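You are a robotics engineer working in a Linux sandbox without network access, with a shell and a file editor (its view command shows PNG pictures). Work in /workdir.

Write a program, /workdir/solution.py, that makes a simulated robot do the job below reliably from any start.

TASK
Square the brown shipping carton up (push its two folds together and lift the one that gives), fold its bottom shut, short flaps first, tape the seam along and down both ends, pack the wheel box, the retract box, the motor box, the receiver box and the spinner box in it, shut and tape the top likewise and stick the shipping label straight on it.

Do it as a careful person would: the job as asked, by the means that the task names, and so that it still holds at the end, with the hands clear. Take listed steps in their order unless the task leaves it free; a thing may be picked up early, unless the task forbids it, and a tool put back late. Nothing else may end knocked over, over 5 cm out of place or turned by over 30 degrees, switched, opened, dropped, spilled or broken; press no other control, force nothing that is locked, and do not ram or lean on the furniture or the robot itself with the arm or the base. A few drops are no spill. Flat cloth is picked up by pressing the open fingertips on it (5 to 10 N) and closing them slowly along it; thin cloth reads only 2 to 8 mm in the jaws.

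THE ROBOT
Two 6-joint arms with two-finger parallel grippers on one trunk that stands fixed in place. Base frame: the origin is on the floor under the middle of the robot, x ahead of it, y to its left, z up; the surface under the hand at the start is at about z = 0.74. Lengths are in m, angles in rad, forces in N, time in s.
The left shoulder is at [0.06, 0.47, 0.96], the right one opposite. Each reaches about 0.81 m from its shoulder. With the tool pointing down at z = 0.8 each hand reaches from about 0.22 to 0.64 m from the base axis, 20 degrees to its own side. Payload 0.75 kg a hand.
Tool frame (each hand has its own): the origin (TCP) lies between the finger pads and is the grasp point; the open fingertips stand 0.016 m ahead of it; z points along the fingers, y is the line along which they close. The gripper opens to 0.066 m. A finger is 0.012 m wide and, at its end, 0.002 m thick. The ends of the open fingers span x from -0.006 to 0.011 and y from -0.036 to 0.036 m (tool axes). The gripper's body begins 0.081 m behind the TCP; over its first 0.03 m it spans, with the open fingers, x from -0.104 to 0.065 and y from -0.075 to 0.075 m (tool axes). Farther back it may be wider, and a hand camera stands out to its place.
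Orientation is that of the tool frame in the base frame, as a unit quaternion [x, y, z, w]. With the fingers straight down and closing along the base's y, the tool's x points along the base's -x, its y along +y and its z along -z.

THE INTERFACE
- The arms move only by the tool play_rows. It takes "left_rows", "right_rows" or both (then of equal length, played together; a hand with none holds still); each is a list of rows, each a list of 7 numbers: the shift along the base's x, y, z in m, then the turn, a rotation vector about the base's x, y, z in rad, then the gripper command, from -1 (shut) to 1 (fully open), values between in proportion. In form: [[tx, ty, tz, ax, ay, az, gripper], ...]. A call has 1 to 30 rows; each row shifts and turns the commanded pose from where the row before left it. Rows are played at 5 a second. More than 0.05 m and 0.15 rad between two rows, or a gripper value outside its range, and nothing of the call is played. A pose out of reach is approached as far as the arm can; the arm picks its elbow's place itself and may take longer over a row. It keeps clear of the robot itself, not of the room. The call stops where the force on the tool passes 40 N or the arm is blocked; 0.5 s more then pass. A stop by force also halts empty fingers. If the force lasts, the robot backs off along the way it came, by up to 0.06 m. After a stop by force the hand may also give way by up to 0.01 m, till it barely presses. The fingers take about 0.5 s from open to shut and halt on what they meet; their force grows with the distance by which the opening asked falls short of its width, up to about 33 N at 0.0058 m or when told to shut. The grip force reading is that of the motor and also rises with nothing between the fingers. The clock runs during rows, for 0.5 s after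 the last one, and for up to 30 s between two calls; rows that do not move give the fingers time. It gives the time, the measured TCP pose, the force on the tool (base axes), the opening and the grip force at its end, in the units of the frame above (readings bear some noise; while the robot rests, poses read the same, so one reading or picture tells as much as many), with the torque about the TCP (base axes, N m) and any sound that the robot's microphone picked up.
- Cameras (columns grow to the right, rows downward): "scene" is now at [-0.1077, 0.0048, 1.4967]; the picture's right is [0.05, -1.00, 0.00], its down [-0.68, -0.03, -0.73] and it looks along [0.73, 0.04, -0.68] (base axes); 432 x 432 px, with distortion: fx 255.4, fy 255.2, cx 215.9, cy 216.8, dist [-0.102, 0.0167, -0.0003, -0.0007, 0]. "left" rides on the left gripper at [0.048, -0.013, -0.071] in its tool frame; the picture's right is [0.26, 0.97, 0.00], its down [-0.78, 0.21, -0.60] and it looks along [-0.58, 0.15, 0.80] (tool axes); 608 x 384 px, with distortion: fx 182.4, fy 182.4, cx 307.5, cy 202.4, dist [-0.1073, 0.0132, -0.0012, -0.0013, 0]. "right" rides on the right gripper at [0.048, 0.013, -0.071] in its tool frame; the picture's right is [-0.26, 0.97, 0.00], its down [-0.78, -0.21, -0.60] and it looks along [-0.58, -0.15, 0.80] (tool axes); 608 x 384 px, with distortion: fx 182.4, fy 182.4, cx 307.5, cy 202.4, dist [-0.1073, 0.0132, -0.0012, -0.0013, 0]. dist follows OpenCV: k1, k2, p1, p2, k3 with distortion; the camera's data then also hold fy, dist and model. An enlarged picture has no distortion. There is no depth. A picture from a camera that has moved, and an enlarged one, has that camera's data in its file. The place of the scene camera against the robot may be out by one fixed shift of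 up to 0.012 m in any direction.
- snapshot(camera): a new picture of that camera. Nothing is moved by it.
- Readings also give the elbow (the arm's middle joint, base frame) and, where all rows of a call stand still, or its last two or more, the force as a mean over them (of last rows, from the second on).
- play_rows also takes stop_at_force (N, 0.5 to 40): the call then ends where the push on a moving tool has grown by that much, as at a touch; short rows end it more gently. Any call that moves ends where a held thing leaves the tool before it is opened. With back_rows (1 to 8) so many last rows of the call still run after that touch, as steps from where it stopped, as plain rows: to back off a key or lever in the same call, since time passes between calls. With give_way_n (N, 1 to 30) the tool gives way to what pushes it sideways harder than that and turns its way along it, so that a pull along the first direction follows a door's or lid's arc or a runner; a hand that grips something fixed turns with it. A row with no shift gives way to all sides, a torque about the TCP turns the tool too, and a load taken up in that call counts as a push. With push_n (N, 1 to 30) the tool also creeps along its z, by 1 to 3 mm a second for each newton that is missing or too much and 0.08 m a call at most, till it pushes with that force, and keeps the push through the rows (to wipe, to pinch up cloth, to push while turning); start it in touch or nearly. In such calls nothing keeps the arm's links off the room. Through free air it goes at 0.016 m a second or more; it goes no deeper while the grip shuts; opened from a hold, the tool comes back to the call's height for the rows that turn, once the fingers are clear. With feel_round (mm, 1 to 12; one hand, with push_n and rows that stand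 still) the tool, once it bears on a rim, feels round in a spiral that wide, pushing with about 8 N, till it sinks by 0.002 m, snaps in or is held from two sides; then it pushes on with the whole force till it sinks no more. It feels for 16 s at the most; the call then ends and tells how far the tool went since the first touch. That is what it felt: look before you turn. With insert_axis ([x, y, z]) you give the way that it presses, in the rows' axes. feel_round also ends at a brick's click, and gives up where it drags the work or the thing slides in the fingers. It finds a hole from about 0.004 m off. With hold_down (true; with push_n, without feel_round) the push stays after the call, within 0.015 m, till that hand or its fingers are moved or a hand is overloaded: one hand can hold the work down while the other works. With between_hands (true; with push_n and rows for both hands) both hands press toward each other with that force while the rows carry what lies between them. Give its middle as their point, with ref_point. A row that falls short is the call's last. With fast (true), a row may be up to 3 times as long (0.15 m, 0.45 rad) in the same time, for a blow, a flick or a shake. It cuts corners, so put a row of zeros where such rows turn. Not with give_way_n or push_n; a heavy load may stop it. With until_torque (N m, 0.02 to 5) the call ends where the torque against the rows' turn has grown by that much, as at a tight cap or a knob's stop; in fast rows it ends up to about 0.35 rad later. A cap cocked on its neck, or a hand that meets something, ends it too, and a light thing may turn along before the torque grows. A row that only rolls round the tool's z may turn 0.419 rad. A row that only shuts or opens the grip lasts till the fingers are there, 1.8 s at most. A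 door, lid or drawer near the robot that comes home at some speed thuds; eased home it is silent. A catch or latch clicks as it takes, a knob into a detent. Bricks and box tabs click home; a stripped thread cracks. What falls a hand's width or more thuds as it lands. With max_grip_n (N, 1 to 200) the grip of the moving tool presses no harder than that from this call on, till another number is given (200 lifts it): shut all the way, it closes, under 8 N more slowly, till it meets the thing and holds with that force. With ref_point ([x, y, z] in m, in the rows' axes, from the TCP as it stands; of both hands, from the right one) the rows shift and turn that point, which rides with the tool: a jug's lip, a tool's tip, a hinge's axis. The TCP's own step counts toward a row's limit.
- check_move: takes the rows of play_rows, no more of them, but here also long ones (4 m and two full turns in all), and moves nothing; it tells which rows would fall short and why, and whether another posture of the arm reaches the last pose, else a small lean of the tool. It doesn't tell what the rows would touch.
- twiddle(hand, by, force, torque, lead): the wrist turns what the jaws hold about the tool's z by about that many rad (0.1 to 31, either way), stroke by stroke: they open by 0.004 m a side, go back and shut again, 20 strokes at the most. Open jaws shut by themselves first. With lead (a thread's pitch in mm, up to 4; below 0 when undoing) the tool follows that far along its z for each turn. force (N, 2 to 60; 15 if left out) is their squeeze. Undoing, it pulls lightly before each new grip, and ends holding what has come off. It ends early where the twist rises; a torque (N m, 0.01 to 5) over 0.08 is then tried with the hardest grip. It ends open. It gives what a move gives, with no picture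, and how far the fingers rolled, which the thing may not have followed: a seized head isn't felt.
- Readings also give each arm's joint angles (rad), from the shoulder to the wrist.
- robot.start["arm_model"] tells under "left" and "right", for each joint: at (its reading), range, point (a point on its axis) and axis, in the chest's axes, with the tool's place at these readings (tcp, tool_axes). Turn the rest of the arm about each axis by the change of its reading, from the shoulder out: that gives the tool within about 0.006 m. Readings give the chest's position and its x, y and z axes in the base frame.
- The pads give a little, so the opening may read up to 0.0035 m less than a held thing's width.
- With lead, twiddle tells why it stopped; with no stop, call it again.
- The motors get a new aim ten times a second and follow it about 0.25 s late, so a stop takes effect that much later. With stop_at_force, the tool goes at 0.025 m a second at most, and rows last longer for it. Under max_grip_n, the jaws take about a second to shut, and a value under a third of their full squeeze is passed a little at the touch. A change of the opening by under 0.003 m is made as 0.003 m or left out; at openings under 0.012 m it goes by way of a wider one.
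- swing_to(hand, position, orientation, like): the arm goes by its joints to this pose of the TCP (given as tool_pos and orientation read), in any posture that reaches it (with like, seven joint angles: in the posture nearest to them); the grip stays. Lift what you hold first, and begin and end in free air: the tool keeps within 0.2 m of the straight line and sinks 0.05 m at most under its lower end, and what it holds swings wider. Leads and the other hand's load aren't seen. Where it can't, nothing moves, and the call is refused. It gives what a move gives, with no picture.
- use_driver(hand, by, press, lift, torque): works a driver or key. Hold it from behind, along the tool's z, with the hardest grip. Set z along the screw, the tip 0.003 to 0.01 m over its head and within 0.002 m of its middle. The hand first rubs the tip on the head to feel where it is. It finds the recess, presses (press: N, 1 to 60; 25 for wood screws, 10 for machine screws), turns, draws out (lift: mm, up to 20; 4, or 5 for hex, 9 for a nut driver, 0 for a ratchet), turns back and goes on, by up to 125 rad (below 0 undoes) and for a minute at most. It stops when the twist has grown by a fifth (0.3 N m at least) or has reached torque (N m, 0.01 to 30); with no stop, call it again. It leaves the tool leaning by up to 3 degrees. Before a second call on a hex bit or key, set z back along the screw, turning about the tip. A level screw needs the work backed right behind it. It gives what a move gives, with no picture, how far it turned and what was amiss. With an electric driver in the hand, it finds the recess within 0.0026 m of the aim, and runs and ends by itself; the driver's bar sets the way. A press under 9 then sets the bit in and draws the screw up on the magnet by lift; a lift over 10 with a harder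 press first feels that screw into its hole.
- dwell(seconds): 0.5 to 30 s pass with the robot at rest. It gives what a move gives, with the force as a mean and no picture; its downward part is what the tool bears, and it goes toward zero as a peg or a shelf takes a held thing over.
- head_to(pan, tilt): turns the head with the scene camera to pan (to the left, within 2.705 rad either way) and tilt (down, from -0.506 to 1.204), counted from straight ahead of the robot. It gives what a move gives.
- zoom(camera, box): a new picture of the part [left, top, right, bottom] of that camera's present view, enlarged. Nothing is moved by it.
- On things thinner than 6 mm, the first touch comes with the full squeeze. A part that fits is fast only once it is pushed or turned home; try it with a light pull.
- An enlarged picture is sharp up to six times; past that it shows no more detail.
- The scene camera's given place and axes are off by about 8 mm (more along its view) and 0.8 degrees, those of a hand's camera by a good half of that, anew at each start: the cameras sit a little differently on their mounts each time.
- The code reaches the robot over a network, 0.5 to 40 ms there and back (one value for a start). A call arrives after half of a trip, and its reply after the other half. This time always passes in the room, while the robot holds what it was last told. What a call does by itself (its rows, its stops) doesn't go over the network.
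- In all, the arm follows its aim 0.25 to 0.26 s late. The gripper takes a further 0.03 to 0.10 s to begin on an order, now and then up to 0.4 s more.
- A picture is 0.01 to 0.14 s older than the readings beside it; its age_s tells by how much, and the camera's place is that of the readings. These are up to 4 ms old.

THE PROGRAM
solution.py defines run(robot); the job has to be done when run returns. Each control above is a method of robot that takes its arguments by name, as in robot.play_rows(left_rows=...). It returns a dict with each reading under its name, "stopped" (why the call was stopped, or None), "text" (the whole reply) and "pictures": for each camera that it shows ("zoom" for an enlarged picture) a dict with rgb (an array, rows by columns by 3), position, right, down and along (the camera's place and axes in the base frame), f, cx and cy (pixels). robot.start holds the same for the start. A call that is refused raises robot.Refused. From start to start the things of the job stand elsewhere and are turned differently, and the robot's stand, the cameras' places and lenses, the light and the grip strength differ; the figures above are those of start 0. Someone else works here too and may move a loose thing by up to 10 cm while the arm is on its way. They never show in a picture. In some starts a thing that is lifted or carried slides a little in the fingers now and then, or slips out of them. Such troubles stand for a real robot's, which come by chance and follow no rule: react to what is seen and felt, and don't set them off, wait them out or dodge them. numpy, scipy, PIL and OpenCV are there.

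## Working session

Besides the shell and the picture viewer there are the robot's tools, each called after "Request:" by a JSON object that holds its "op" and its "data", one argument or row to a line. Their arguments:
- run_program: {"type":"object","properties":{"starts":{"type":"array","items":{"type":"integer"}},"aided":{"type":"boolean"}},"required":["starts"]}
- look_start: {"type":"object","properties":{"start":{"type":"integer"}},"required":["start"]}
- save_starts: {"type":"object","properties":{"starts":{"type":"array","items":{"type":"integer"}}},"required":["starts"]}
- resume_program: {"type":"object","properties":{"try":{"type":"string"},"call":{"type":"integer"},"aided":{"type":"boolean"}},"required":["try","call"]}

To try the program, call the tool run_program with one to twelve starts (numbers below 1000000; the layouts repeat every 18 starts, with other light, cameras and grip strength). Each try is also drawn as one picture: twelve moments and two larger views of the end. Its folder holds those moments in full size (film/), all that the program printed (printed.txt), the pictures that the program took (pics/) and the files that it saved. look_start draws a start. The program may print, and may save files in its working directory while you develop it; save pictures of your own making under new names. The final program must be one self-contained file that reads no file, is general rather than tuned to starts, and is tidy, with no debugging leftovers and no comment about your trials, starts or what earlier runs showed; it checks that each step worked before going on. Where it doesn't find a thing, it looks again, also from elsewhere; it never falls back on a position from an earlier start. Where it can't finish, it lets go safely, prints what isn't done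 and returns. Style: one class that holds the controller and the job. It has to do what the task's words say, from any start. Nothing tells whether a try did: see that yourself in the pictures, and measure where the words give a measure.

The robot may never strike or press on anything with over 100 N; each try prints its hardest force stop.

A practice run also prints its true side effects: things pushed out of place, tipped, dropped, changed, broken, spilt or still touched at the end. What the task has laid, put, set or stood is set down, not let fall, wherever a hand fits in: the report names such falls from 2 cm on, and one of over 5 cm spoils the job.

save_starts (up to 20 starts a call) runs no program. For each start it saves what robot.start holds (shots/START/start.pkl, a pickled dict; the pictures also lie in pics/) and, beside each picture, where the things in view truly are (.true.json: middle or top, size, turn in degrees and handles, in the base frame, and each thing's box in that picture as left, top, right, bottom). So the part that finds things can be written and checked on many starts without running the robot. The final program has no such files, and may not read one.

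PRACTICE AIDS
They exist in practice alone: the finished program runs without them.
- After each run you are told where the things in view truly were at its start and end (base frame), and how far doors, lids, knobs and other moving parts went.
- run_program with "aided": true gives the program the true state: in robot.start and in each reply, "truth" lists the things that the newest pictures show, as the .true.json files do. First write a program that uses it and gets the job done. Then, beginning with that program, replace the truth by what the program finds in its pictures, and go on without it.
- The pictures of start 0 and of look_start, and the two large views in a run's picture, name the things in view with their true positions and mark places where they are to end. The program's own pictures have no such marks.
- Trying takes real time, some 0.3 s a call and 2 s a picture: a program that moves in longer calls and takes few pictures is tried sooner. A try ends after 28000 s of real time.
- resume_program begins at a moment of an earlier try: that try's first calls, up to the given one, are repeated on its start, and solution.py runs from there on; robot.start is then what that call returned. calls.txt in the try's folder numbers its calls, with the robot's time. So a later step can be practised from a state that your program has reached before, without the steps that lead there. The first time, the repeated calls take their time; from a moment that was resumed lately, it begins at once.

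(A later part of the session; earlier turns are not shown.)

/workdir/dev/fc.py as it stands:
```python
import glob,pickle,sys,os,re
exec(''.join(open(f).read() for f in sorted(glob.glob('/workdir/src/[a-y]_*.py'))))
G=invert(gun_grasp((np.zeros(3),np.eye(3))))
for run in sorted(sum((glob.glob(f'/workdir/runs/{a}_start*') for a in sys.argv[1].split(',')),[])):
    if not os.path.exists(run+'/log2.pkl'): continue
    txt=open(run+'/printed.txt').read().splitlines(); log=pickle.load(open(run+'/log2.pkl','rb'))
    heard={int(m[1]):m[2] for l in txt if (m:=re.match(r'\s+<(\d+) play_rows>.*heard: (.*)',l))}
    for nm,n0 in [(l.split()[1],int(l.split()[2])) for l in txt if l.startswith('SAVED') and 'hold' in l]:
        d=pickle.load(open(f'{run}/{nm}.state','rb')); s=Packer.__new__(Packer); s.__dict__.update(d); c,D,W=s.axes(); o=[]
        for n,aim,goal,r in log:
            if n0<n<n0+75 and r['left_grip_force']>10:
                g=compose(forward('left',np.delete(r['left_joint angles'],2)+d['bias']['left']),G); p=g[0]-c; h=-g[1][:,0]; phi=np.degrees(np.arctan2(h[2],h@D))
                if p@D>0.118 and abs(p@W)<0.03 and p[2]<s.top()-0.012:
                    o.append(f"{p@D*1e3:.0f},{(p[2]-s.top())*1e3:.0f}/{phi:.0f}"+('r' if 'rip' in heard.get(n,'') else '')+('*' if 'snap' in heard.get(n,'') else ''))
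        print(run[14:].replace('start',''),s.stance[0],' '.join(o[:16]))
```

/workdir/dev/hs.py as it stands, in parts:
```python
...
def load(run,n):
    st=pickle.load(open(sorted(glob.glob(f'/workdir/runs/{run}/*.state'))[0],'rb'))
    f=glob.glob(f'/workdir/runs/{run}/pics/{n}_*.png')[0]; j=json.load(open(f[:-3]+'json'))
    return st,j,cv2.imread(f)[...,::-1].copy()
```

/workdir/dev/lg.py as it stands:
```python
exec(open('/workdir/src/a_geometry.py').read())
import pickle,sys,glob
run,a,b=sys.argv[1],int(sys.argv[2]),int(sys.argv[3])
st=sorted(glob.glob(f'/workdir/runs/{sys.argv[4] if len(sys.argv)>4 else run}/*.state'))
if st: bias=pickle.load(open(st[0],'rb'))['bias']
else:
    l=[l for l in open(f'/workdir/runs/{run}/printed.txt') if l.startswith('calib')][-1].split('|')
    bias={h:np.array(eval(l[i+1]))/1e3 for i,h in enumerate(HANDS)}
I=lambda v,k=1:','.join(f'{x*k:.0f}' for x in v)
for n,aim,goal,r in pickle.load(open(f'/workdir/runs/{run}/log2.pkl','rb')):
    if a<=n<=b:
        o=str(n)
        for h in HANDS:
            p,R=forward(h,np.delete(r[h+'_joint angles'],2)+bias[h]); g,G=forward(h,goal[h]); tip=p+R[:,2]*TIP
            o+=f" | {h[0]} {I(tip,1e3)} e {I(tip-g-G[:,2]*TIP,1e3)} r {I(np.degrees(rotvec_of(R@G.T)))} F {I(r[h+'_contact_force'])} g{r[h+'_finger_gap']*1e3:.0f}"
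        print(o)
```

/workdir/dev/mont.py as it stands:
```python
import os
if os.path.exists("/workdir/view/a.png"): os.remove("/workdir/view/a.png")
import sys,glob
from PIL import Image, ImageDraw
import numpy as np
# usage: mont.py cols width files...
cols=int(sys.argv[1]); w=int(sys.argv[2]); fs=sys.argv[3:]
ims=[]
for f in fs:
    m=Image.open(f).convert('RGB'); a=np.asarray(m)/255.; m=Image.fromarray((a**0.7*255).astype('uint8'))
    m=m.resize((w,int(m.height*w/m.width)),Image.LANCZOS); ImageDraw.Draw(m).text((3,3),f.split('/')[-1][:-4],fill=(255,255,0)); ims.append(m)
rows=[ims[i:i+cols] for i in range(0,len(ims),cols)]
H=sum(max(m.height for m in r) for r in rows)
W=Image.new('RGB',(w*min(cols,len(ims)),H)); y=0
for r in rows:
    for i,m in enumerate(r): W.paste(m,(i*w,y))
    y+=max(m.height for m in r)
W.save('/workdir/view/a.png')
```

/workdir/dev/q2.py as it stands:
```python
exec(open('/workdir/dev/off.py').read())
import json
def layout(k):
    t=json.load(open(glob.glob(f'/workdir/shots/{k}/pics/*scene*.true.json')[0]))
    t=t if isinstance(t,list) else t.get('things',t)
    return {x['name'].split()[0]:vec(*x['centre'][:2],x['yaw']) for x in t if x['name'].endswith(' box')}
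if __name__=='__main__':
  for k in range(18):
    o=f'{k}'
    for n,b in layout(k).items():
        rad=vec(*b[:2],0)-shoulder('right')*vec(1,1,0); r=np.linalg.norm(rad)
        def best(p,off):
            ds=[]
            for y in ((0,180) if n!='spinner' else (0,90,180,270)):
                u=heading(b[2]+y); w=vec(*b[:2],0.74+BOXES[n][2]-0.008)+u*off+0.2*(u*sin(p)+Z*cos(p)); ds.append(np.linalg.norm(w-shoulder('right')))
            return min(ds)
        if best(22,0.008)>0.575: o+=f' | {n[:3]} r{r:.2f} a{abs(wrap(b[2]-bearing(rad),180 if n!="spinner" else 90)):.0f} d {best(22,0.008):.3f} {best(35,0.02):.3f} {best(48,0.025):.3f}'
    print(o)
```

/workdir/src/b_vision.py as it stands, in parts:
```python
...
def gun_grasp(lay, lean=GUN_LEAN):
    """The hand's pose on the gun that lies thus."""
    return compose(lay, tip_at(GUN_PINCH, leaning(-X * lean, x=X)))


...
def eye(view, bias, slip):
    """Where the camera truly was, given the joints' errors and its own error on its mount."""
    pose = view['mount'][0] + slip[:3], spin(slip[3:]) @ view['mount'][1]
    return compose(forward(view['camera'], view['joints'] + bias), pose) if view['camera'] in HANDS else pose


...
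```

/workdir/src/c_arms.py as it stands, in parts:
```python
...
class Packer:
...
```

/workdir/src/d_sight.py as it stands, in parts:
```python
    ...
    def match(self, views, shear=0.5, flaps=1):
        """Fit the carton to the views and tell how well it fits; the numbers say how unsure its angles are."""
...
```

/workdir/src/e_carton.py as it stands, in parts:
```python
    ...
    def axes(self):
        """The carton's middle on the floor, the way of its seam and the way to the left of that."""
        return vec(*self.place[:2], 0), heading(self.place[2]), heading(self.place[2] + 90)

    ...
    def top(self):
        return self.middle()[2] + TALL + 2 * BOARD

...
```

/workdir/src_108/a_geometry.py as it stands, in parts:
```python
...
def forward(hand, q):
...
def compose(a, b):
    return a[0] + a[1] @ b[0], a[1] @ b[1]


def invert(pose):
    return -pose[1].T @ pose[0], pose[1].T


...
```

View /workdir/runs/117_start74/film.png

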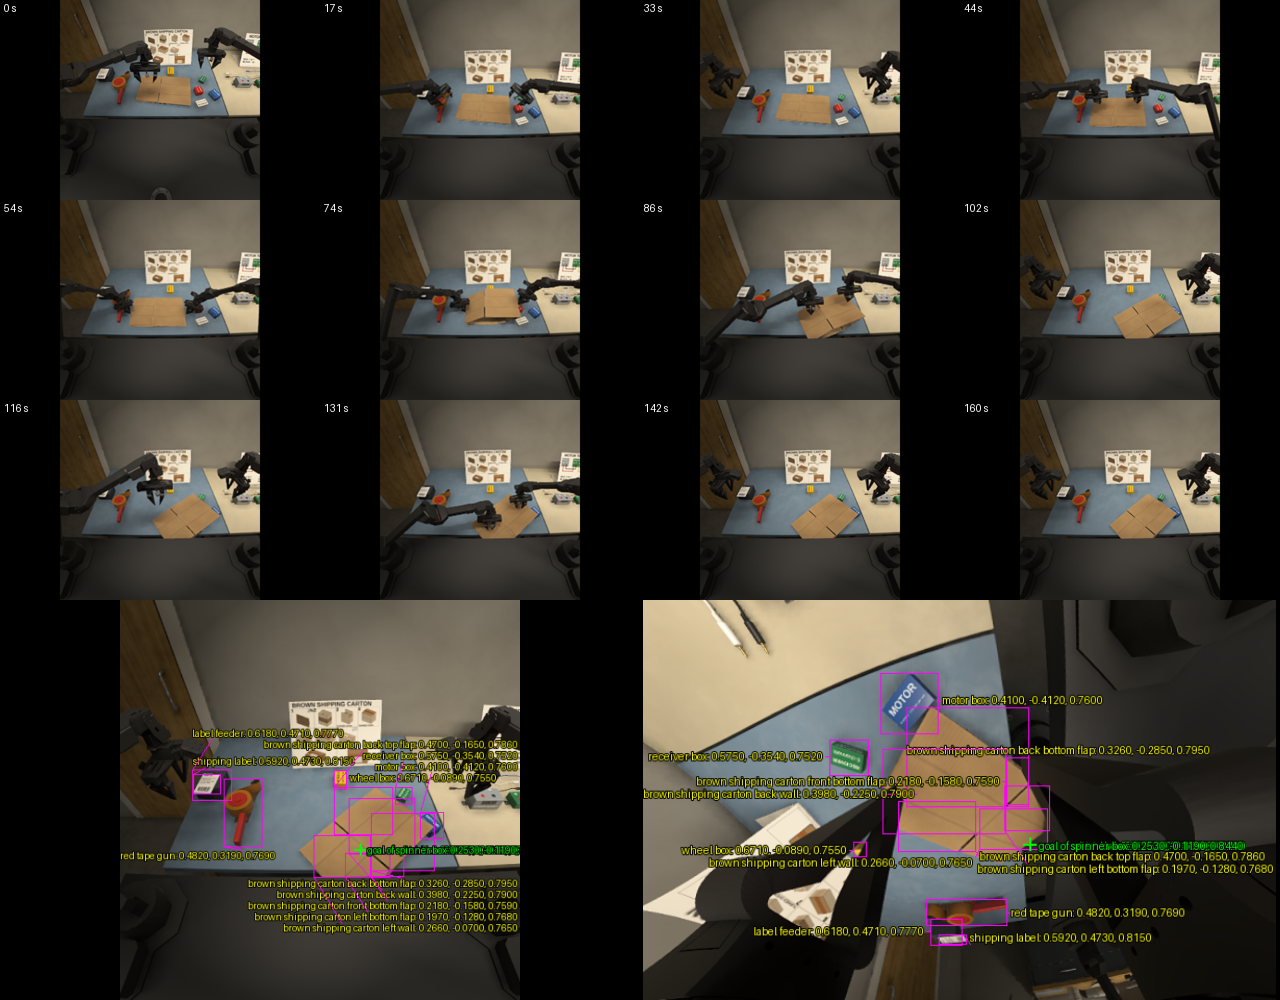

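View /workdir/runs/117_start79/film.png

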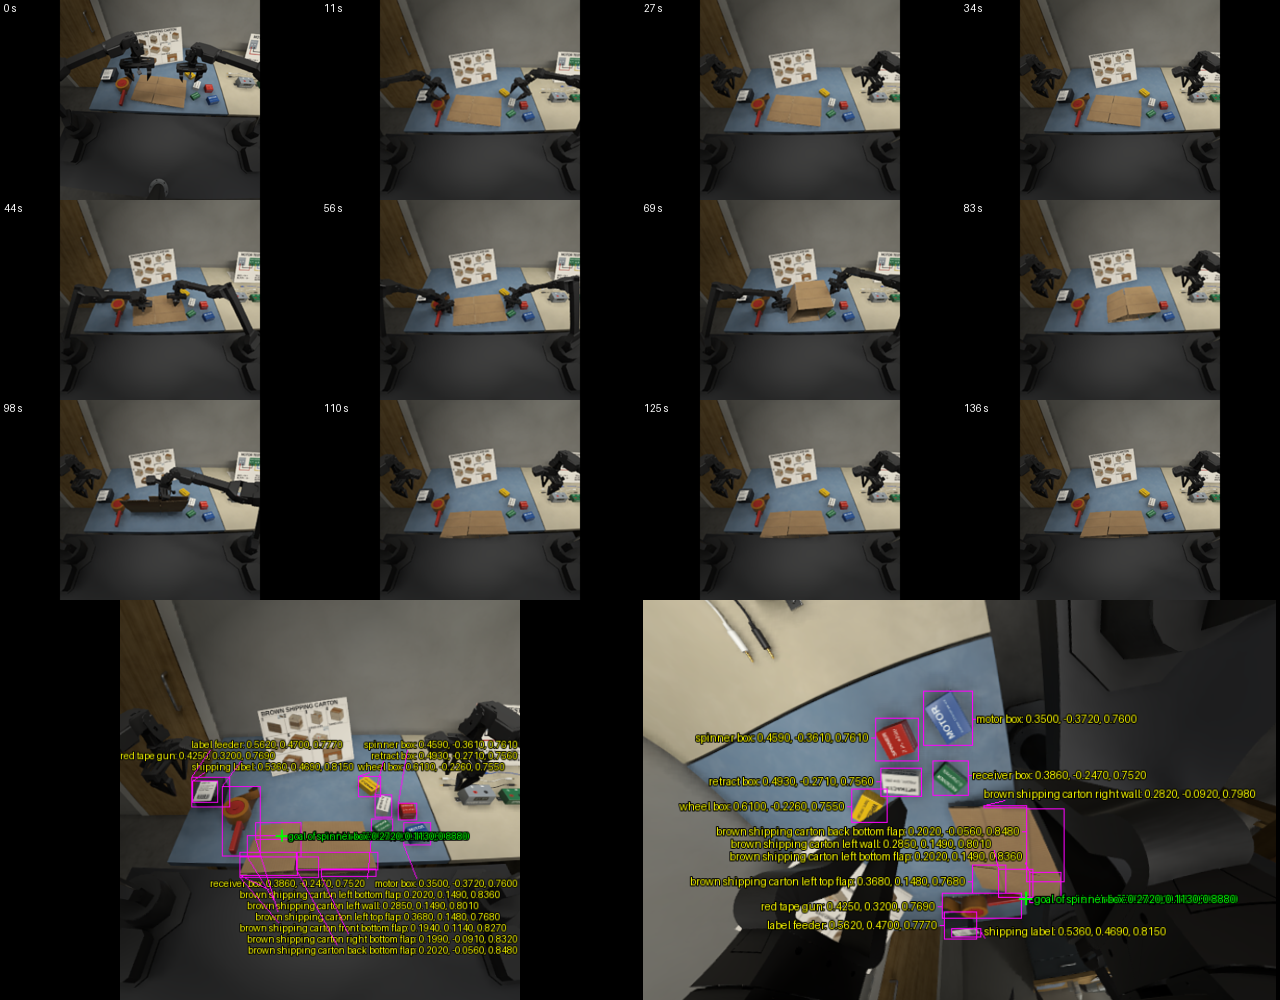

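```bash
cd /workdir && python dev/lg.py 117_start74 52 72; echo; python dev/lg.py 117_start79 78 93 | sed 's/| l [^|]*//'; echo;  python dev/lg.py 117_start73 76 96 | sed 's/| l [^|]*//' ; grep -a SAVED runs/117_start73/printed.txt | head -4
```

```text
52 | l 433,239,756 e 2,0,0 r 0,-0,-0 F -3,1,-4 g0 | r 418,-205,763 e -0,0,1 r 0,-0,0 F -5,-3,2 g0
53 | l 430,241,739 e -1,2,2 r 0,0,0 F -4,4,21 g0 | r 415,-207,739 e -2,-2,2 r -0,1,0 F -9,-6,19 g0
54 | l 426,229,745 e -4,1,3 r -0,0,0 F 3,-0,2 g0 | r 415,-196,747 e -3,-2,-1 r -0,0,-0 F 1,0,2 g0
55 | l 425,229,740 e -6,1,-2 r -0,1,0 F -8,5,8 g0 | r 414,-195,747 e -4,-1,-2 r 0,0,0 F -3,-1,2 g0
56 | l 430,228,742 e -1,0,-0 r -0,0,0 F -3,1,1 g0 | r 417,-195,748 e -1,-1,-0 r 0,0,-0 F -3,-1,-0 g0
57 | l 430,228,742 e -0,0,-0 r 0,-0,0 F -2,1,-1 g0 | r 419,-195,749 e 1,-1,1 r -0,-0,-0 F -2,-2,-0 g0
58 | l 428,222,742 e -2,-3,0 r 0,-0,-1 F -7,6,7 g0 | r 417,-188,750 e -1,3,1 r 0,-0,0 F -6,-7,3 g0
59 | l 428,222,743 e -2,-3,0 r 0,0,-0 F -5,10,2 g0 | r 417,-187,749 e -1,4,1 r 0,-0,1 F -3,-8,4 g0
60 | l 429,221,743 e -1,-3,1 r -0,-0,-1 F 0,10,-0 g0 | r 418,-187,769 e -1,2,-0 r -0,0,0 F 0,-10,-5 g0
61 | l 429,221,743 e -2,-3,0 r 0,-0,-1 F 4,12,1 g0 | r 419,-182,788 e 1,3,1 r -0,-0,0 F -1,-13,-5 g0
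62 | l 429,221,743 e -1,-3,0 r 0,-0,-1 F 2,16,-1 g0 | r 422,-171,817 e 3,5,6 r 0,-1,0 F -1,-15,-1 g0
63 | l 429,221,743 e -1,-3,0 r 0,-0,-0 F 2,16,-1 g0 | r 421,-159,839 e 3,8,9 r 1,-2,1 F -2,-14,2 g0
64 | l 428,221,743 e -2,-4,0 r -0,-0,-1 F 3,8,-1 g0 | r 421,-132,870 e 2,9,8 r 1,-2,1 F 2,-7,1 g0
65 | l 428,221,743 e -2,-4,-2 r -0,-0,-1 F 5,2,-4 g0 | r 421,-103,891 e 1,8,5 r 0,-2,1 F -6,-9,3 g0
66 | l 437,111,741 e -5,-3,-4 r 0,-0,-0 F -8,11,4 g0 | r 432,-212,892 e -0,9,6 r 0,-1,1 F 5,-0,-0 g0
67 | l 436,108,740 e -6,-7,-4 r 0,-0,-1 F 7,-0,-6 g0 | r 431,-165,910 e -2,11,4 r 0,-1,1 F -6,-6,2 g0
68 | l 435,109,741 e -7,-5,-3 r -0,1,-0 F 1,3,2 g0 | r 434,-126,913 e -1,6,1 r -0,-1,1 F -7,-9,-0 g0
69 | l 439,112,740 e -3,-2,-2 r 0,-0,-0 F -5,7,5 g0 | r 433,-270,837 e 2,4,2 r 0,-0,-0 F 1,-0,3 g0
70 | l 443,141,740 e 1,1,-6 r 0,0,1 F 9,-6,-5 g0 | r 432,-300,840 e 2,-1,1 r -0,0,-0 F 7,2,-4 g13
71 | l 440,140,931 e -2,0,-4 r 0,1,0 F 2,-1,-5 g0 | r 428,-300,934 e -2,-1,-1 r -0,1,-0 F 2,0,-6 g13
72 | l 329,379,1051 e -1,-1,7 r -0,2,0 F 7,-3,4 g66 | r 331,-379,1049 e 1,1,5 r 1,1,-0 F 2,0,-3 g66

78 | r 328,-129,925 e -0,1,1 r -1,1,1 F 1,1,2 g66
80 | r 342,-130,840 e -1,-1,1 r -1,2,1 F -2,-4,4 g66
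81 | r 346,-128,842 e 3,0,3 r 0,-0,-0 F 2,1,4 g66
82 | r 343,-129,839 e 0,-1,-0 r 0,-0,-0 F 1,1,2 g66
83 | r 364,-128,818 e -3,-1,-2 r 0,0,0 F -2,-4,5 g66
84 | r 367,-125,852 e 0,2,-0 r -1,-1,1 F -0,0,-6 g3
85 | r 343,-6,978 e -13,-9,-22 r -5,5,-0 F -5,-9,-2 g3
86 | r 411,-2,988 e -13,-5,-19 r -4,5,1 F -10,-12,-2 g2
87 | r 410,-1,988 e -13,-4,3 r -2,4,0 F 7,5,18 g2
88 | r 410,-2,988 e -13,-4,3 r -2,4,0 F -5,-6,-3 g42
89 | r 411,-19,1020 e -17,-0,-10 r -3,5,1 F -13,-10,-5 g42
90 | r 332,-378,1048 e 2,2,4 r 1,1,-0 F 6,3,2 g66

77 | r 320,-102,932 e -0,-1,-2 r -1,1,1 F 0,2,3 g66
79 | r 332,-103,845 e -4,-2,-3 r -1,1,0 F 0,0,2 g66
80 | r 336,-102,848 e 0,-1,-0 r -0,-0,0 F -1,-4,3 g66
81 | r 357,-104,827 e -2,-2,-2 r -0,0,1 F -3,-4,2 g66
82 | r 360,-103,862 e 1,-2,1 r -1,-0,1 F 1,0,-5 g3
83 | r 363,-6,992 e 3,-8,-11 r -2,2,-1 F -6,-8,-1 g2
84 | r 427,-5,991 e -1,-8,-16 r -3,2,-1 F -12,-11,-6 g2
85 | r 430,-4,987 e 2,-6,2 r -1,1,-1 F 9,7,13 g2
86 | r 426,-2,984 e -2,-5,-1 r -1,1,-0 F 3,2,3 g43
87 | r 431,-24,1015 e -2,-6,-15 r -3,3,-1 F -1,0,-4 g43
88 | r 329,-380,1048 e -1,-0,4 r 1,1,0 F 5,2,2 g66
95 | r 359,-99,1029 e -3,-2,-6 r -2,0,0 F -6,-9,-5 g43
SAVED 01calibrate 33 t 27
SAVED 02slide 47 t 48
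SAVED 03pop 76 t 85
SAVED 04stand 94 t 110
```

```bash
cd /workdir && for s in 72 78 80; do echo == $s; grep -a -v "see[13] q" runs/117_start$s/printed.txt | tr -d '\0' | grep -a -v "^ *$" | awk '/SAVED .*hold/{p=1} /SAVED .*(roll|stick)/{p=0} p' | grep -a -v "heard: rip$" | cut -c1-150 | head -48; done; sed -n '/def tape_shows/,/^    def [a-z]*(.*$/p' dev/full.py | head -30
```

```text
== 72
SAVED 10hold 188 t 225
  <230 play_rows> heard: rip, rip
  <231 play_rows> heard: rip, rip
  <236 play_rows> heard: snap, rip
  <243 play_rows> heard: snap
SAVED 11tape 259 t 328
SAVED 12hold 268 t 340
  <310 play_rows> heard: rip, rip
  <311 play_rows> heard: rip, rip
  <323 play_rows> heard: snap
SAVED 13tape 339 t 443
   tape far ############....# ok [False, True]
   tape near #############.... ok [False, True]
SAVED 23hold 720 t 836
  <758 play_rows> heard: rip, rip
  <759 play_rows> heard: rip, rip
  <764 play_rows> heard: snap, rip
  <767 play_rows> heard: snap, rip
  <771 play_rows> heard: snap
  <773 play_rows> stopped in row 4 (left hand): the force on the tool passed its limit at 40 N (the readings are from after the stop); the commanded p
Trouble: a move was cut short (stopped in row 4 (left hand): the force on the tool passed its limit at 40 N (the readings are from after the stop); th
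SAVED 24hold 804 t 955
  <842 play_rows> heard: rip, rip
  <848 play_rows> heard: snap, rip
  <849 play_rows> heard: snap, rip, snap, rip
  <862 play_rows> heard: snap
SAVED 25tape 875 t 1062
   tape far .....############ ..# [False, False]
SAVED 26hold 888 t 1080
  <921 play_rows> heard: rip, rip
  <922 play_rows> heard: rip, rip
  <931 play_rows> heard: snap, rip
  <935 play_rows> heard: snap
SAVED 27tape 950 t 1176
   tape far .################ ok [False, False, True]
   tape near ################# ok [False, False, True]
Trouble: the label does not lie flat and straight.
Trouble: the label does not lie flat and straight.
Trouble: the label does not lie flat and straight.
Trouble: the label does not lie flat and straight.
GAVE UP
== 78
SAVED 10hold 187 t 224
  <225 play_rows> heard: rip, rip
  <226 play_rows> heard: rip, rip
  <230 play_rows> heard: snap, rip
  <238 play_rows> heard: snap
SAVED 11tape 254 t 323
SAVED 12hold 264 t 336
  <303 play_rows> heard: rip, rip
  <304 play_rows> heard: rip, rip
  <308 play_rows> heard: snap, rip
  <316 play_rows> heard: snap
SAVED 13tape 332 t 441
   tape far .###########....# ok [False, False]
   tape near #############.... ok [False, False]
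SAVED 23hold 703 t 819
  <744 play_rows> heard: rip, rip
  <745 play_rows> heard: rip, rip
  <750 play_rows> heard: snap, rip
  <751 play_rows> heard: snap, rip
  <756 play_rows> heard: snap
SAVED 24tape 772 t 920
SAVED 25hold 782 t 932
  <821 play_rows> heard: rip, rip
  <822 play_rows> heard: rip, rip
  <830 play_rows> heard: snap, rip
  <834 play_rows> heard: snap
SAVED 26tape 850 t 1033
   tape far .################ ok [False, True]
   tape near ################# ok [False, True]
[900] end label s,w,z -2,42,-3 yaw -1 tilt 1 ft [0.845, 0.847] age 0 e -1,-2,6 F 6,-2,2
== 80
SAVED 10hold 188 t 229
  <231 play_rows> heard: rip, rip
  <232 play_rows> heard: rip, rip
  <237 play_rows> heard: snap, rip
  <244 play_rows> heard: snap
SAVED 11tape 260 t 335
SAVED 12hold 270 t 349
  <314 play_rows> heard: rip, rip
  <315 play_rows> heard: rip, rip
  <327 play_rows> heard: snap
SAVED 13tape 343 t 458
   tape far ############..... ok [False, True]
   tape near ############..... ok [False, True]
SAVED 23hold 799 t 900
  <841 play_rows> heard: rip, rip
  <842 play_rows> heard: rip, rip
  <848 play_rows> heard: snap, rip
  <853 play_rows> heard: snap
SAVED 24tape 869 t 1003
SAVED 25hold 878 t 1016
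  <922 play_rows> heard: rip, rip
  <923 play_rows> heard: rip, rip
  <928 play_rows> heard: snap, rip
  <930 play_rows> heard: snap, rip
  <934 play_rows> heard: snap
SAVED 26tape 950 t 1120
   tape far .################ ok [False, False]
   tape near ################# ok [False, False]
[1005] end label s,w,z -6,50,-3 yaw -0 tilt 1 ft [0.845, 0.847] age 0 e -2,-2,7 F 5,-2,2
```

```bash
cd /workdir && cat > dev/ft.py <<'EOF'
import glob,pickle,sys,os,re
exec(''.join(open(f).read() for f in sorted(glob.glob('/workdir/src/[a-y]_*.py'))))
G=invert(gun_grasp((np.zeros(3),np.eye(3))))
for run in sys.argv[1:]:
    run='/workdir/runs/'+run
    txt=open(run+'/printed.txt').read().splitlines(); log=pickle.load(open(run+'/log2.pkl','rb'))
    heard={int(m[1]):m[2] for l in txt if (m:=re.match(r'\s+<(\d+) play_rows>.*heard: (.*)',l))}
    for nm,n0 in [(l.split()[1],int(l.split()[2])) for l in txt if l.startswith('SAVED') and 'hold' in l]:
        d=pickle.load(open(f'{run}/{nm}.state','rb')); s=Packer.__new__(Packer); s.__dict__.update(d); c,D,W=s.axes(); o=[]
        for n,aim,goal,r in log:
            if n0+20<n<n0+65 and r['left_grip_force']>10:
                g=compose(forward('left',np.delete(r['left_joint angles'],2)+d['bias']['left']),G); p=g[0]-c; h=-g[1][:,0]; phi=np.degrees(np.arctan2(h[2],h@D))
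                if 0.07<p@D<0.2 and abs(p@W)<0.03 and p[2]<s.top()+0.04:
                    o.append(f"{p@D*1e3:.0f},{(p[2]-s.top())*1e3:.0f}/{phi:.0f}"+heard.get(n,'').replace('rip','r').replace('snap','*').replace(', ',''))
        print(run[18:].replace('start',''),s.stance[0],n0,' '.join(o[:9]))
EOF
python dev/ft.py 117_start7[235678] 2>&1 | head -0; python dev/ft.py $(cd runs; ls -d 117_start7[235678] 117_start8*); grep -a -i "gun" runs/117_start7[28]/printed.txt | head -20 | cut -c1-200
```

```text
72 o 188 150,-7/32 146,-22/23
72 o 268 107,3/50rr 149,-4/32 146,-21/24 128,-33/17r 127,-39/17 127,-47/18
72 u 720 
72 u 804 125,-40/74
72 u 888 
73 o 187 106,4/50rr 145,-5/42r 152,-7/33 147,-22/23 139,-20/19r 136,-27/19 135,-34/18 134,-39/18r 134,-47/18
73 u 615 109,0/49rr 147,-4/42r 152,-6/32 149,-21/23 140,-20/19r 138,-29/19 137,-32/18 138,-38/18 138,-48/17r
75 o 190 103,7/49r 132,6/39 146,-2/31r 142,-17/23 138,-18/19r 137,-23/18 137,-27/17 137,-33/17r 137,-40/17
75 u 647 109,5/50rr 146,-18/23 133,-31/18 133,-36/18r 132,-42/18*r
76 o 188 101,8/49rr 130,7/40r 148,-7/33 144,-22/24 140,-23/20r 138,-28/20 138,-34/18r 138,-40/18 138,-48/18
76 u 863 
76 u 914 98,-6/49rr 132,-7/41r 145,-14/33 140,-29/24 135,-29/20r 133,-34/20 131,-40/19r 130,-44/19 130,-54/18*r
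77 o 177 101,5/49rr 139,-5/42r 147,-7/33 143,-22/24 133,-21/20 132,-31/19r 131,-34/18 131,-37/18r 130,-47/18
77 u 622 99,1/49rr 135,-6/42r 144,-8/33 137,-19/23 133,-20/20r 131,-28/19 130,-33/18 130,-38/18r 130,-46/18
78 o 187 105,3/49rr 173,-40/44
78 o 264 
78 u 703 115,2/51rr 139,-2/42 155,-12/34 149,-28/25 141,-29/21 137,-36/20*r 134,-42/19*r 133,-46/19 134,-55/20r
78 u 782 108,3/50rr 143,-0/42 152,-3/33 148,-18/23 139,-18/19r 135,-25/19 133,-31/18r 133,-36/18 133,-44/18*r
80 o 188 108,7/49rr 137,5/40 152,-4/32 147,-20/23 134,-34/18 133,-37/18 134,-49/18 175,-43/44
80 o 270 112,2/51rr 145,1/42r 157,-10/33 152,-27/24 140,-27/21r 137,-34/20r 133,-39/19 132,-46/19 132,-50/19
80 u 799 109,0/50rr 144,-3/42 153,-7/33 148,-22/24 137,-22/19r 128,-42/18 128,-48/18r 174,-45/44
80 u 878 
81 o 192 105,5/49rr 139,3/41r 152,-6/33 148,-24/24 139,-21/19r 137,-30/19 134,-37/18r 133,-42/18 131,-50/18
81 u 700 107,2/50rr 144,-4/42r 152,-8/33 147,-24/23 138,-24/20r 135,-32/19 130,-34/18r 129,-44/18*r 126,-47/23
82 o 186 101,1/49rr 144,-7/43r 150,-10/33 145,-25/24 137,-25/20r 136,-34/19 133,-38/18 134,-42/18r 133,-47/18
82 u 715 98,1/49rr 138,-2/42 147,-3/32 142,-20/22 137,-19/19r 136,-27/19 135,-31/17 135,-35/17 134,-46/17r
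83 o 203 104,1/49rr 144,-7/42r 153,-8/33 147,-24/24 135,-24/20r 133,-32/19 131,-37/18r 131,-39/18 130,-49/18
83 u 677 103,-8/50rr 144,-13/44r 151,-20/34 147,-35/25 136,-33/21 133,-40/20r 131,-45/20r 131,-46/19 130,-58/19*r
```

```bash
cd /workdir && cat > dev/ft.py <<'EOF'
import glob,pickle,sys,os,re
exec(''.join(open(f).read() for f in sorted(glob.glob('/workdir/src/[a-y]_*.py'))))
G=invert(gun_grasp((np.zeros(3),np.eye(3))))
for run in sys.argv[1:]:
    run='/workdir/runs/'+run
    txt=open(run+'/printed.txt').read().splitlines(); log=pickle.load(open(run+'/log2.pkl','rb'))
    heard={int(m[1]):m[2] for l in txt if (m:=re.match(r'\s+<(\d+) play_rows>.*heard: (.*)',l))}
    for nm,n0 in [(l.split()[1],int(l.split()[2])) for l in txt if l.startswith('SAVED') and 'hold' in l]:
        d=pickle.load(open(f'{run}/{nm}.state','rb')); s=Packer.__new__(Packer); s.__dict__.update(d); c,D,W=s.axes(); o=[]
        for n,aim,goal,r in log:
            if n0+20<n<n0+65 and r['left_grip_force']>10:
                g=compose(forward('left',np.delete(r['left_joint angles'],2)+d['bias']['left']),G); p=g[0]-c; h=-g[1][:,0]; phi=np.degrees(np.arctan2(h[2],h@D))
                e=forward('left',np.delete(r['left_joint angles'],2)+d['bias']['left'])[0]-forward('left',goal['left'])[0]
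                if 0.07<p@D<0.2 and abs(p@W)<0.08 and p[2]<s.top()+0.04:
                    o.append(f"{p@D*1e3:.0f},{(p[2]-s.top())*1e3:.0f}w{p@W*1e3:.0f}e{e@W*1e3:.0f}/{phi:.0f}"+heard.get(n,'').replace('rip','r').replace('snap','*').replace(', ',''))
        print(run[18:].replace('start',''),s.stance[0],n0,' '.join(o[:6]))
EOF
python dev/ft.py $(cd runs; ls -d 117_start7[2358] 117_start8[01]); cat dev/p1.py | grep -n "def \|print" | head -60
```

```text
72 o 188 107,3w31e-1/50rr 141,-3w32e-0/41 150,-7w29e-1/32 146,-22w28e-1/23 135,-20w30e-3/19 132,-29w31e-0/18*r
72 o 268 107,3w29e-2/50rr 140,-2w30e-1/41r 149,-4w29e-1/32 146,-21w29e-1/24 134,-19w30e-3/19r 130,-26w31e0/18
72 u 720 107,1w36e1/50rr 140,-1w37e1/42 147,-3w35e1/33 143,-19w37e2/23 135,-21w37e-0/19 130,-27w39e3/19*r
72 u 804 106,-3w34e-0/50r 148,-13w38e3/44r 155,-20w39e2/34 151,-37w39e2/25 133,-36w39e-2/21 128,-44w40e4/21*r
72 u 888 98,-7w32e1/49r 135,-4w34e1/41r 147,-14w36e3/33 143,-29w36e3/24 132,-28w37e1/20 127,-36w38e5/19
73 o 187 106,4w14e1/50rr 145,-5w14e0/42r 152,-7w12e-0/33 147,-22w13e2/23 139,-20w14e1/19r 136,-27w14e3/19
73 u 615 109,0w14e2/49rr 147,-4w19e4/42r 152,-6w16e2/32 149,-21w16e2/23 140,-20w16e1/19r 138,-29w18e4/19
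75 o 190 103,7w20e-3/49r 132,6w21e-4/39 146,-2w22e-2/31r 142,-17w23e-1/23 138,-18w24e0/19r 137,-23w23e-0/18
75 u 647 109,5w29e0/50rr 141,0w32e1/42 152,-4w31e2/33 146,-18w29e1/23 140,-19w31e0/20r 136,-27w32e2/19
78 o 187 105,3w30e-2/49rr 136,4w31e-2/40 149,-4w30e-1/32 146,-19w30e-1/23 141,-20w32e-1/19*r 139,-25w31e-0/18
78 o 264 103,4w35e-2/49rr 135,4w36e-2/41 150,-2w34e-2/32 145,-19w33e-3/23 141,-19w36e-1/19*r 140,-23w36e-1/19
78 u 703 115,2w20e-0/51rr 139,-2w21e-1/42 155,-12w21e0/34 149,-28w21e0/25 141,-29w21e-1/21 137,-36w22e1/20*r
78 u 782 108,3w26e-1/50rr 143,-0w28e1/42 152,-3w27e-0/33 148,-18w27e1/23 139,-18w29e1/19r 135,-25w29e3/19
80 o 188 108,7w30e-1/49rr 137,5w29e-3/40 152,-4w28e-1/32 147,-20w28e-1/23 138,-21w30e-2/19 135,-26w31e0/18*r
80 o 270 112,2w28e-3/51rr 145,1w29e-2/42r 157,-10w27e-3/33 152,-27w28e-2/24 140,-27w29e-5/21r 137,-34w28e-1/20r
80 u 799 109,0w29e-1/50rr 144,-3w28e-1/42 153,-7w29e-1/33 148,-22w27e-1/24 137,-22w29e-4/19r 132,-29w31e1/19r
80 u 878 104,3w35e-2/50rr 138,3w36e-2/41 149,-1w35e-2/32 144,-15w34e-3/23 136,-17w36e-3/19 130,-21w37e-0/19*r
81 o 192 105,5w20e-0/49rr 139,3w19e-1/41r 152,-6w20e0/33 148,-24w18e-1/24 139,-21w20e-2/19r 137,-30w21e1/19
81 u 700 107,2w24e1/50rr 144,-4w27e3/42r 152,-8w25e2/33 147,-24w24e1/23 138,-24w26e0/20r 135,-32w28e4/19
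1:def boxline(s,name,tag='',snap=True):
6:    print(f"[{s.n}] {tag} {name} {I(p,1e3)} yaw {t['yaw']} tilt {t['tilt']} | s,w {I([(p-c)@d,(p-c)@W],1e3)} age {s.n-t['n']} g {s.gap('right')*1e3:.0f} hand {I(s.pose('right')[0],1e3)} e {I(s.miss('right')[:3],1e3)} T {I(s.trim['right'],1e3)}")
8:def fb(s,name,view,g,sp,*a):
10:    if t and (s.verbose or q<0.75 or np.linalg.norm(x[:2]-t['centre'][:2])>0.006): print(f"   f{_K[0]} {name} {view['camera']} q{q:.2f} err {I(x[:2]-t['centre'][:2],1e3)} {wrap(x[2]-t['yaw'],90):.0f} z {(x[3]-t['centre'][2])*1e3:.0f}")
17:def labline(s,tag=''):
19:    if t: p=vec(*t['centre'])-c; print(f"[{s.n}] {tag} label s,w,z {I([p@d,p@W,p[2]-s.top()],1e3)} yaw {wrap(t['yaw']+90-s.place[2],180):.0f} tilt {t['tilt']} ft {t.get('foot_top_z')} age {s.n-t['n']} e {I(s.miss('left')[:3],1e3)} F {I(s.now['left_contact_force'])}")
22:def fe(s,name,held):
26:        print(f"   f{_K[0]} feel {name} q{LASTQ[0]:.2f} err along {e0:.0f} -> {e1:.0f} age {s.n-t['n']}")
30:def dr(s,name,place,shift):
31:    print('   draw',name,I(place*vec(1e3,1e3,1,1e3)),'by',I(shift,1e3)); _dr(s,name,place,shift); boxline(s,name,'drawn')
```

```bash
cd /workdir && cat > dev/fu.py <<'EOF'
import glob,pickle,sys,os,re
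exec(''.join(open(f).read() for f in sorted(glob.glob('/workdir/src/[a-y]_*.py'))))
G=invert(gun_grasp((np.zeros(3),np.eye(3))))
rows=[]
for run in sorted(sum((glob.glob(f'/workdir/runs/{a}_start*') for a in sys.argv[1].split(',')),[])):
    if not os.path.exists(run+'/log2.pkl'): continue
    txt=open(run+'/printed.txt').read().splitlines(); log=pickle.load(open(run+'/log2.pkl','rb'))
    heard={int(m[1]):m[2] for l in txt if (m:=re.match(r'\s+<(\d+) play_rows>.*heard: (.*)',l))}
    for nm,n0 in [(l.split()[1],int(l.split()[2])) for l in txt if l.startswith('SAVED') and 'hold' in l]:
        d=pickle.load(open(f'{run}/{nm}.state','rb')); s=Packer.__new__(Packer); s.__dict__.update(d); c,D,W=s.axes(); o=[]
        for n,aim,goal,r in log:
            if n0+20<n<n0+65 and r['left_grip_force']>10:
                g=compose(forward('left',np.delete(r['left_joint angles'],2)+d['bias']['left']),G); p=g[0]-c; h=-g[1][:,0]; phi=np.degrees(np.arctan2(h[2],h@D))
                if 0.07<p@D<0.2 and abs(p@W)<0.08 and p[2]<s.top()+0.04:
                    o.append((p@D*1e3,(p[2]-s.top())*1e3,p@W*1e3,phi,heard.get(n,'').replace('rip','r').replace('snap','*').replace(', ',''),r['left_grip_force']))
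        if len(o)>6:
            k=next((i for i,x in enumerate(o) if '*' in x[4]),99)
            rows.append((o[0][2],f"{run[14:].replace('start','')} {s.stance[0]} G{o[0][5]:.0f} w{o[0][2]:.0f} edge {o[1][0]-o[0][0]:.0f},{o[1][1]-o[0][1]:.0f}{o[1][4]} {o[2][4]} "+(f"snap@{k} {o[k][1]-o[0][1]:.0f}" if k<8 else '')))
for w,t in sorted(rows): print(t)
EOF
python dev/fu.py 100,108,117 | paste - - | column -t -s$'\t'
```

```text
bash: column: command not found
```

```bash
cd /workdir && python dev/fu.py 100,108,117 | paste -d'|' - - -
```

```text
100_57 u G33 w-3 edge 36,-3r  |117_82 o G33 w-0 edge 43,-9r  |108_65 o G30 w0 edge 37,-4r  
100_57 o G34 w1 edge 32,-2r  |117_76 u G33 w2 edge 35,-0r  |108_71 o G32 w2 edge 33,-2r  
100_55 u G33 w3 edge 36,-2  |100_54 o G34 w4 edge 31,-2r  |100_55 o G33 w5 edge 36,-4  
117_76 o G33 w5 edge 29,-1r  |100_52 u G28 w6 edge 32,-2  |117_82 u G33 w6 edge 40,-3  
100_55 u G33 w6 edge 37,-4r  |100_48 o G33 w7 edge 35,-2r  |117_83 u G33 w7 edge 41,-5r  
117_77 o G32 w7 edge 38,-10r  |100_52 o G28 w7 edge 29,-0r  |117_77 u G33 w8 edge 36,-6r  
100_55 u G34 w8 edge 37,-4  |100_51 o G33 w8 edge 40,-9r  |100_51 u G33 w10 edge 39,-6r  
100_53 u G28 w10 edge 36,-6r  |117_83 o G33 w10 edge 40,-8r  |100_55 u G34 w11 edge 36,-5  
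100_50 u G32 w12 edge 36,-5r  |117_73 o G33 w14 edge 39,-8r  |100_55 u G32 w14 edge 36,-6r  
117_73 u G33 w14 edge 38,-4r  |108_61 o G28 w14 edge 28,-4r  |100_50 o G33 w18 edge 38,-7r  
100_53 o G29 w19 edge 29,-1r  |117_81 o G27 w20 edge 34,-2r  |117_78 u G23 w20 edge 24,-3  snap@5 -37
117_75 o G26 w20 edge 30,-1 r |108_66 u G25 w21 edge 31,1  |108_66 o G24 w23 edge 25,0r  
108_62 u G33 w23 edge 39,-4r  |117_81 u G26 w24 edge 37,-6r  snap@7 -46|108_62 o G32 w24 edge 41,-8r  
108_68 u G23 w25 edge 34,-3r  snap@6 -37|117_78 u G23 w26 edge 35,-3  |108_63 o G33 w26 edge 38,-5r  
100_56 u G27 w26 edge 34,-4  snap@7 -46|117_80 o G21 w28 edge 32,-1r  |117_72 o G25 w29 edge 33,-5r  
117_80 u G21 w29 edge 35,-3  snap@6 -37|117_75 u G26 w29 edge 33,-5  |117_78 o G24 w30 edge 30,0  snap@4 -23
117_80 o G21 w30 edge 29,-2  snap@5 -33|108_68 o G23 w31 edge 29,-1  |117_72 o G24 w31 edge 34,-6  snap@5 -32
100_56 o G27 w31 edge 36,-7r  |100_58 u G33 w31 edge 30,0  |108_64 o G26 w32 edge 36,-4r  
117_72 u G25 w32 edge 36,3r  |108_60 o G23 w32 edge 27,-1  snap@5 -32|100_58 o G33 w32 edge 38,-5r  
100_59 u G24 w32 edge 28,-1  snap@4 -20|100_59 u G24 w33 edge 29,4  |100_59 o G24 w33 edge 29,0  
108_60 o G22 w33 edge 30,0  |108_67 o G24 w34 edge 34,-3  |117_72 u G25 w34 edge 42,-9r  snap@5 -41
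100_59 o G24 w34 edge 28,-2  snap@4 -21|100_49 o G24 w35 edge 28,-0r  |108_68 u G23 w35 edge 35,-0  snap@4 -24
117_78 o G23 w35 edge 32,0  snap@4 -23|108_70 o G25 w35 edge 32,-4r  |117_80 u G21 w35 edge 35,-0  snap@5 -25
108_69 o G33 w35 edge 35,-3  |108_69 u G33 w36 edge 38,-2  |117_72 u G25 w36 edge 33,-1  snap@5 -27
108_67 u G24 w37 edge 33,-2  ||
```

```bash
cd /workdir && grep -a "see[13] q" runs/117_start78/printed.txt | sed -n '18,27p' | cut -c1-100; ls runs/117_start78/pics | grep png | awk -F_ '$1>245 && $1<262' | tr '\n' ' '; ls runs/117_start80/pics | grep png | awk -F_ '$1>250 && $1<266' | tr '\n' ' '; grep -n "GUN_\|ROLL\b" src/a_geometry.py src/b_vision.py | head -20; sed -n '/def gun_grasp/,/^$/p;/def gun_layers/,/^$/p' src/a_geometry.py src/b_vision.py
```

```text
   [178] f29 see3 q0.97 366,59,41,88 u 47,91,46,90: kbf=47 fbf=46 lbf=91 lw=88 in 366,58,921 yaw 41
   [180] f30 see1 q0.95 366,59,41,88 u 47,91,46,90: kbf=47 fbf=46 lbf=91 lw=88 rbf=91 true 364,56,87
   [187] f31 see1 q0.79 369,62,44,90 u 91,90,92,90: kbf=90 fbf=89 lbf=91 lw=92 rbf=91 true 365,59,87
   [254] f40 see3 q0.92 371,65,45,91 u 92,100,96,83: kbf=90 fbf=90 lbf=91 lw=92 in 365,60,921 yaw 44
   [256] f41 see1 q0.99 372,65,45,92 u 92,100,96,83: kbf=90 fbf=90 lbf=91 lw=92 rbf=91 true 368,62,8
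   [264] f42 see1 q0.83 377,72,47,93 u 93,91,90,90: kbf=90 ktf=-2 fbf=90 lbf=91 lw=92 rbf=91 true 37
   [332] f51 see3 q0.95 380,75,47,92 u 92,96,89,84: kbf=90 fbf=90 lbf=91 lw=92 in 374,70,921 yaw 47
   [338] f52 see1 q0.96 379,75,47,93 u 93,96,89,84: kbf=90 fbf=90 lbf=91 lw=92 rbf=91 true 376,72,87
   [367] f56 see3 q0.97 368,19,122,87 u 2,-2,1,2: lbf=91 lw=92 true 366,16,792 yaw 120
   [369] f57 see1 q0.96 366,20,122,87 u 2,-2,1,2: kbf=90 lbf=91 lw=92 true 366,16,792 yaw 120
src/b_vision.py:9:ROLL = vec(-0.1085, 0.058, 0)
src/b_vision.py:10:GUN_CENTRE, GUN_WEIGHT = vec(-0.12, 0.045, 0), 3.5
src/b_vision.py:11:GUN_PINCH, GUN_LEAN = vec(-0.19, 0.0335, -0.016), 42
src/b_vision.py:50:    return [(np.array([handle, disc(ROLL + Z * 0.025, 0.038, 0.001)]), ['gun']),
src/b_vision.py:51:            (np.array([handle, disc(ROLL, 0.055, 0.048), ribbon]), ['gun', 'tape'])]
src/b_vision.py:54:def gun_grasp(lay, lean=GUN_LEAN):
src/b_vision.py:56:    return compose(lay, tip_at(GUN_PINCH, leaning(-X * lean, x=X)))
src/b_vision.py:61:    return placed(lay, GUN_PINCH)[0] < 0.365
src/b_vision.py:65:    return np.linalg.norm(placed(lay, GUN_CENTRE) - placed(other, GUN_CENTRE)) < 0.02 and lay[1][:, 0] @ other[1][:, 0] > cos(10)
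def gun_layers():
    """The tape gun's coloured parts: origin in the roller, z along it, the handle towards -x."""
    handle = np.tile(block(vec(-0.2355, 0.0335, 0), X * 0.121, Y * 0.022, Z * 0.028), (6, 1))
    ribbon = np.tile(slab(vec(-0.06, 0.085, -0.024), vec(-0.006, -0.008, -0.024), Z * 0.048, X * 0.001), (6, 1))
    return [(np.array([handle, disc(ROLL + Z * 0.025, 0.038, 0.001)]), ['gun']),
            (np.array([handle, disc(ROLL, 0.055, 0.048), ribbon]), ['gun', 'tape'])]

def gun_grasp(lay, lean=GUN_LEAN):
    """The hand's pose on the gun that lies thus."""
    return compose(lay, tip_at(GUN_PINCH, leaning(-X * lean, x=X)))
```

```bash
cd /workdir && ls runs/117_start78/pics/*zoom.png | sed -n '1,80p' | xargs -n1 basename | tr '\n' ' '; grep -n "zoom\|snapshot" runs/117_start78/calls.txt | awk -F: '$1>200 && $1<270' | cut -c1-120
```

```text
004_zoom.png 035_zoom.png 036_zoom.png 040_zoom.png 042_zoom.png 052_zoom.png 054_zoom.png 086_zoom.png 087_zoom.png 088_zoom.png 090_zoom.png 105_zoom.png 106_zoom.png 107_zoom.png 108_zoom.png 109_zoom.png 110_zoom.png 113_zoom.png 126_zoom.png 127_zoom.png 128_zoom.png 130_zoom.png 138_zoom.png 139_zoom.png 140_zoom.png 143_zoom.png 153_zoom.png 154_zoom.png 155_zoom.png 158_zoom.png 169_zoom.png 170_zoom.png 171_zoom.png 173_zoom.png 200_zoom.png 201_zoom.png 202_zoom.png 203_zoom.png 204_zoom.png 205_zoom.png 207_zoom.png 215_zoom.png 218_zoom.png 220_zoom.png 232_zoom.png 285_zoom.png 286_zoom.png 287_zoom.png 288_zoom.png 290_zoom.png 298_zoom.png 301_zoom.png 303_zoom.png 315_zoom.png 367_zoom.png 368_zoom.png 369_zoom.png 370_zoom.png 372_zoom.png 374_zoom.png 376_zoom.png 401_zoom.png 402_zoom.png 403_zoom.png 404_zoom.png 405_zoom.png 406_zoom.png 409_zoom.png 421_zoom.png 422_zoom.png 423_zoom.png 425_zoom.png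 434_zoom.png 435_zoom.png 436_zoom.png 438_zoom.png 440_zoom.png 442_zoom.png 444_zoom.png 446_zoom.png 203:203 245.0 s zoom
250:250 323.4 s snapshot
251:251 323.4 s zoom
252:252 323.7 s zoom
253:253 323.7 s zoom
254:254 323.8 s zoom
256:256 327.5 s zoom
264:264 335.9 s zoom
266:266 336.9 s snapshot
267:267 336.9 s zoom
269:269 341.1 s zoom
```

```bash
cd /workdir && P=runs/117_start78/pics; python dev/mont.py 3 430 $P/232_zoom.png $P/285_zoom.png $P/286_zoom.png $P/287_zoom.png $P/288_zoom.png $P/315_zoom.png
```

```text
(no output)
```

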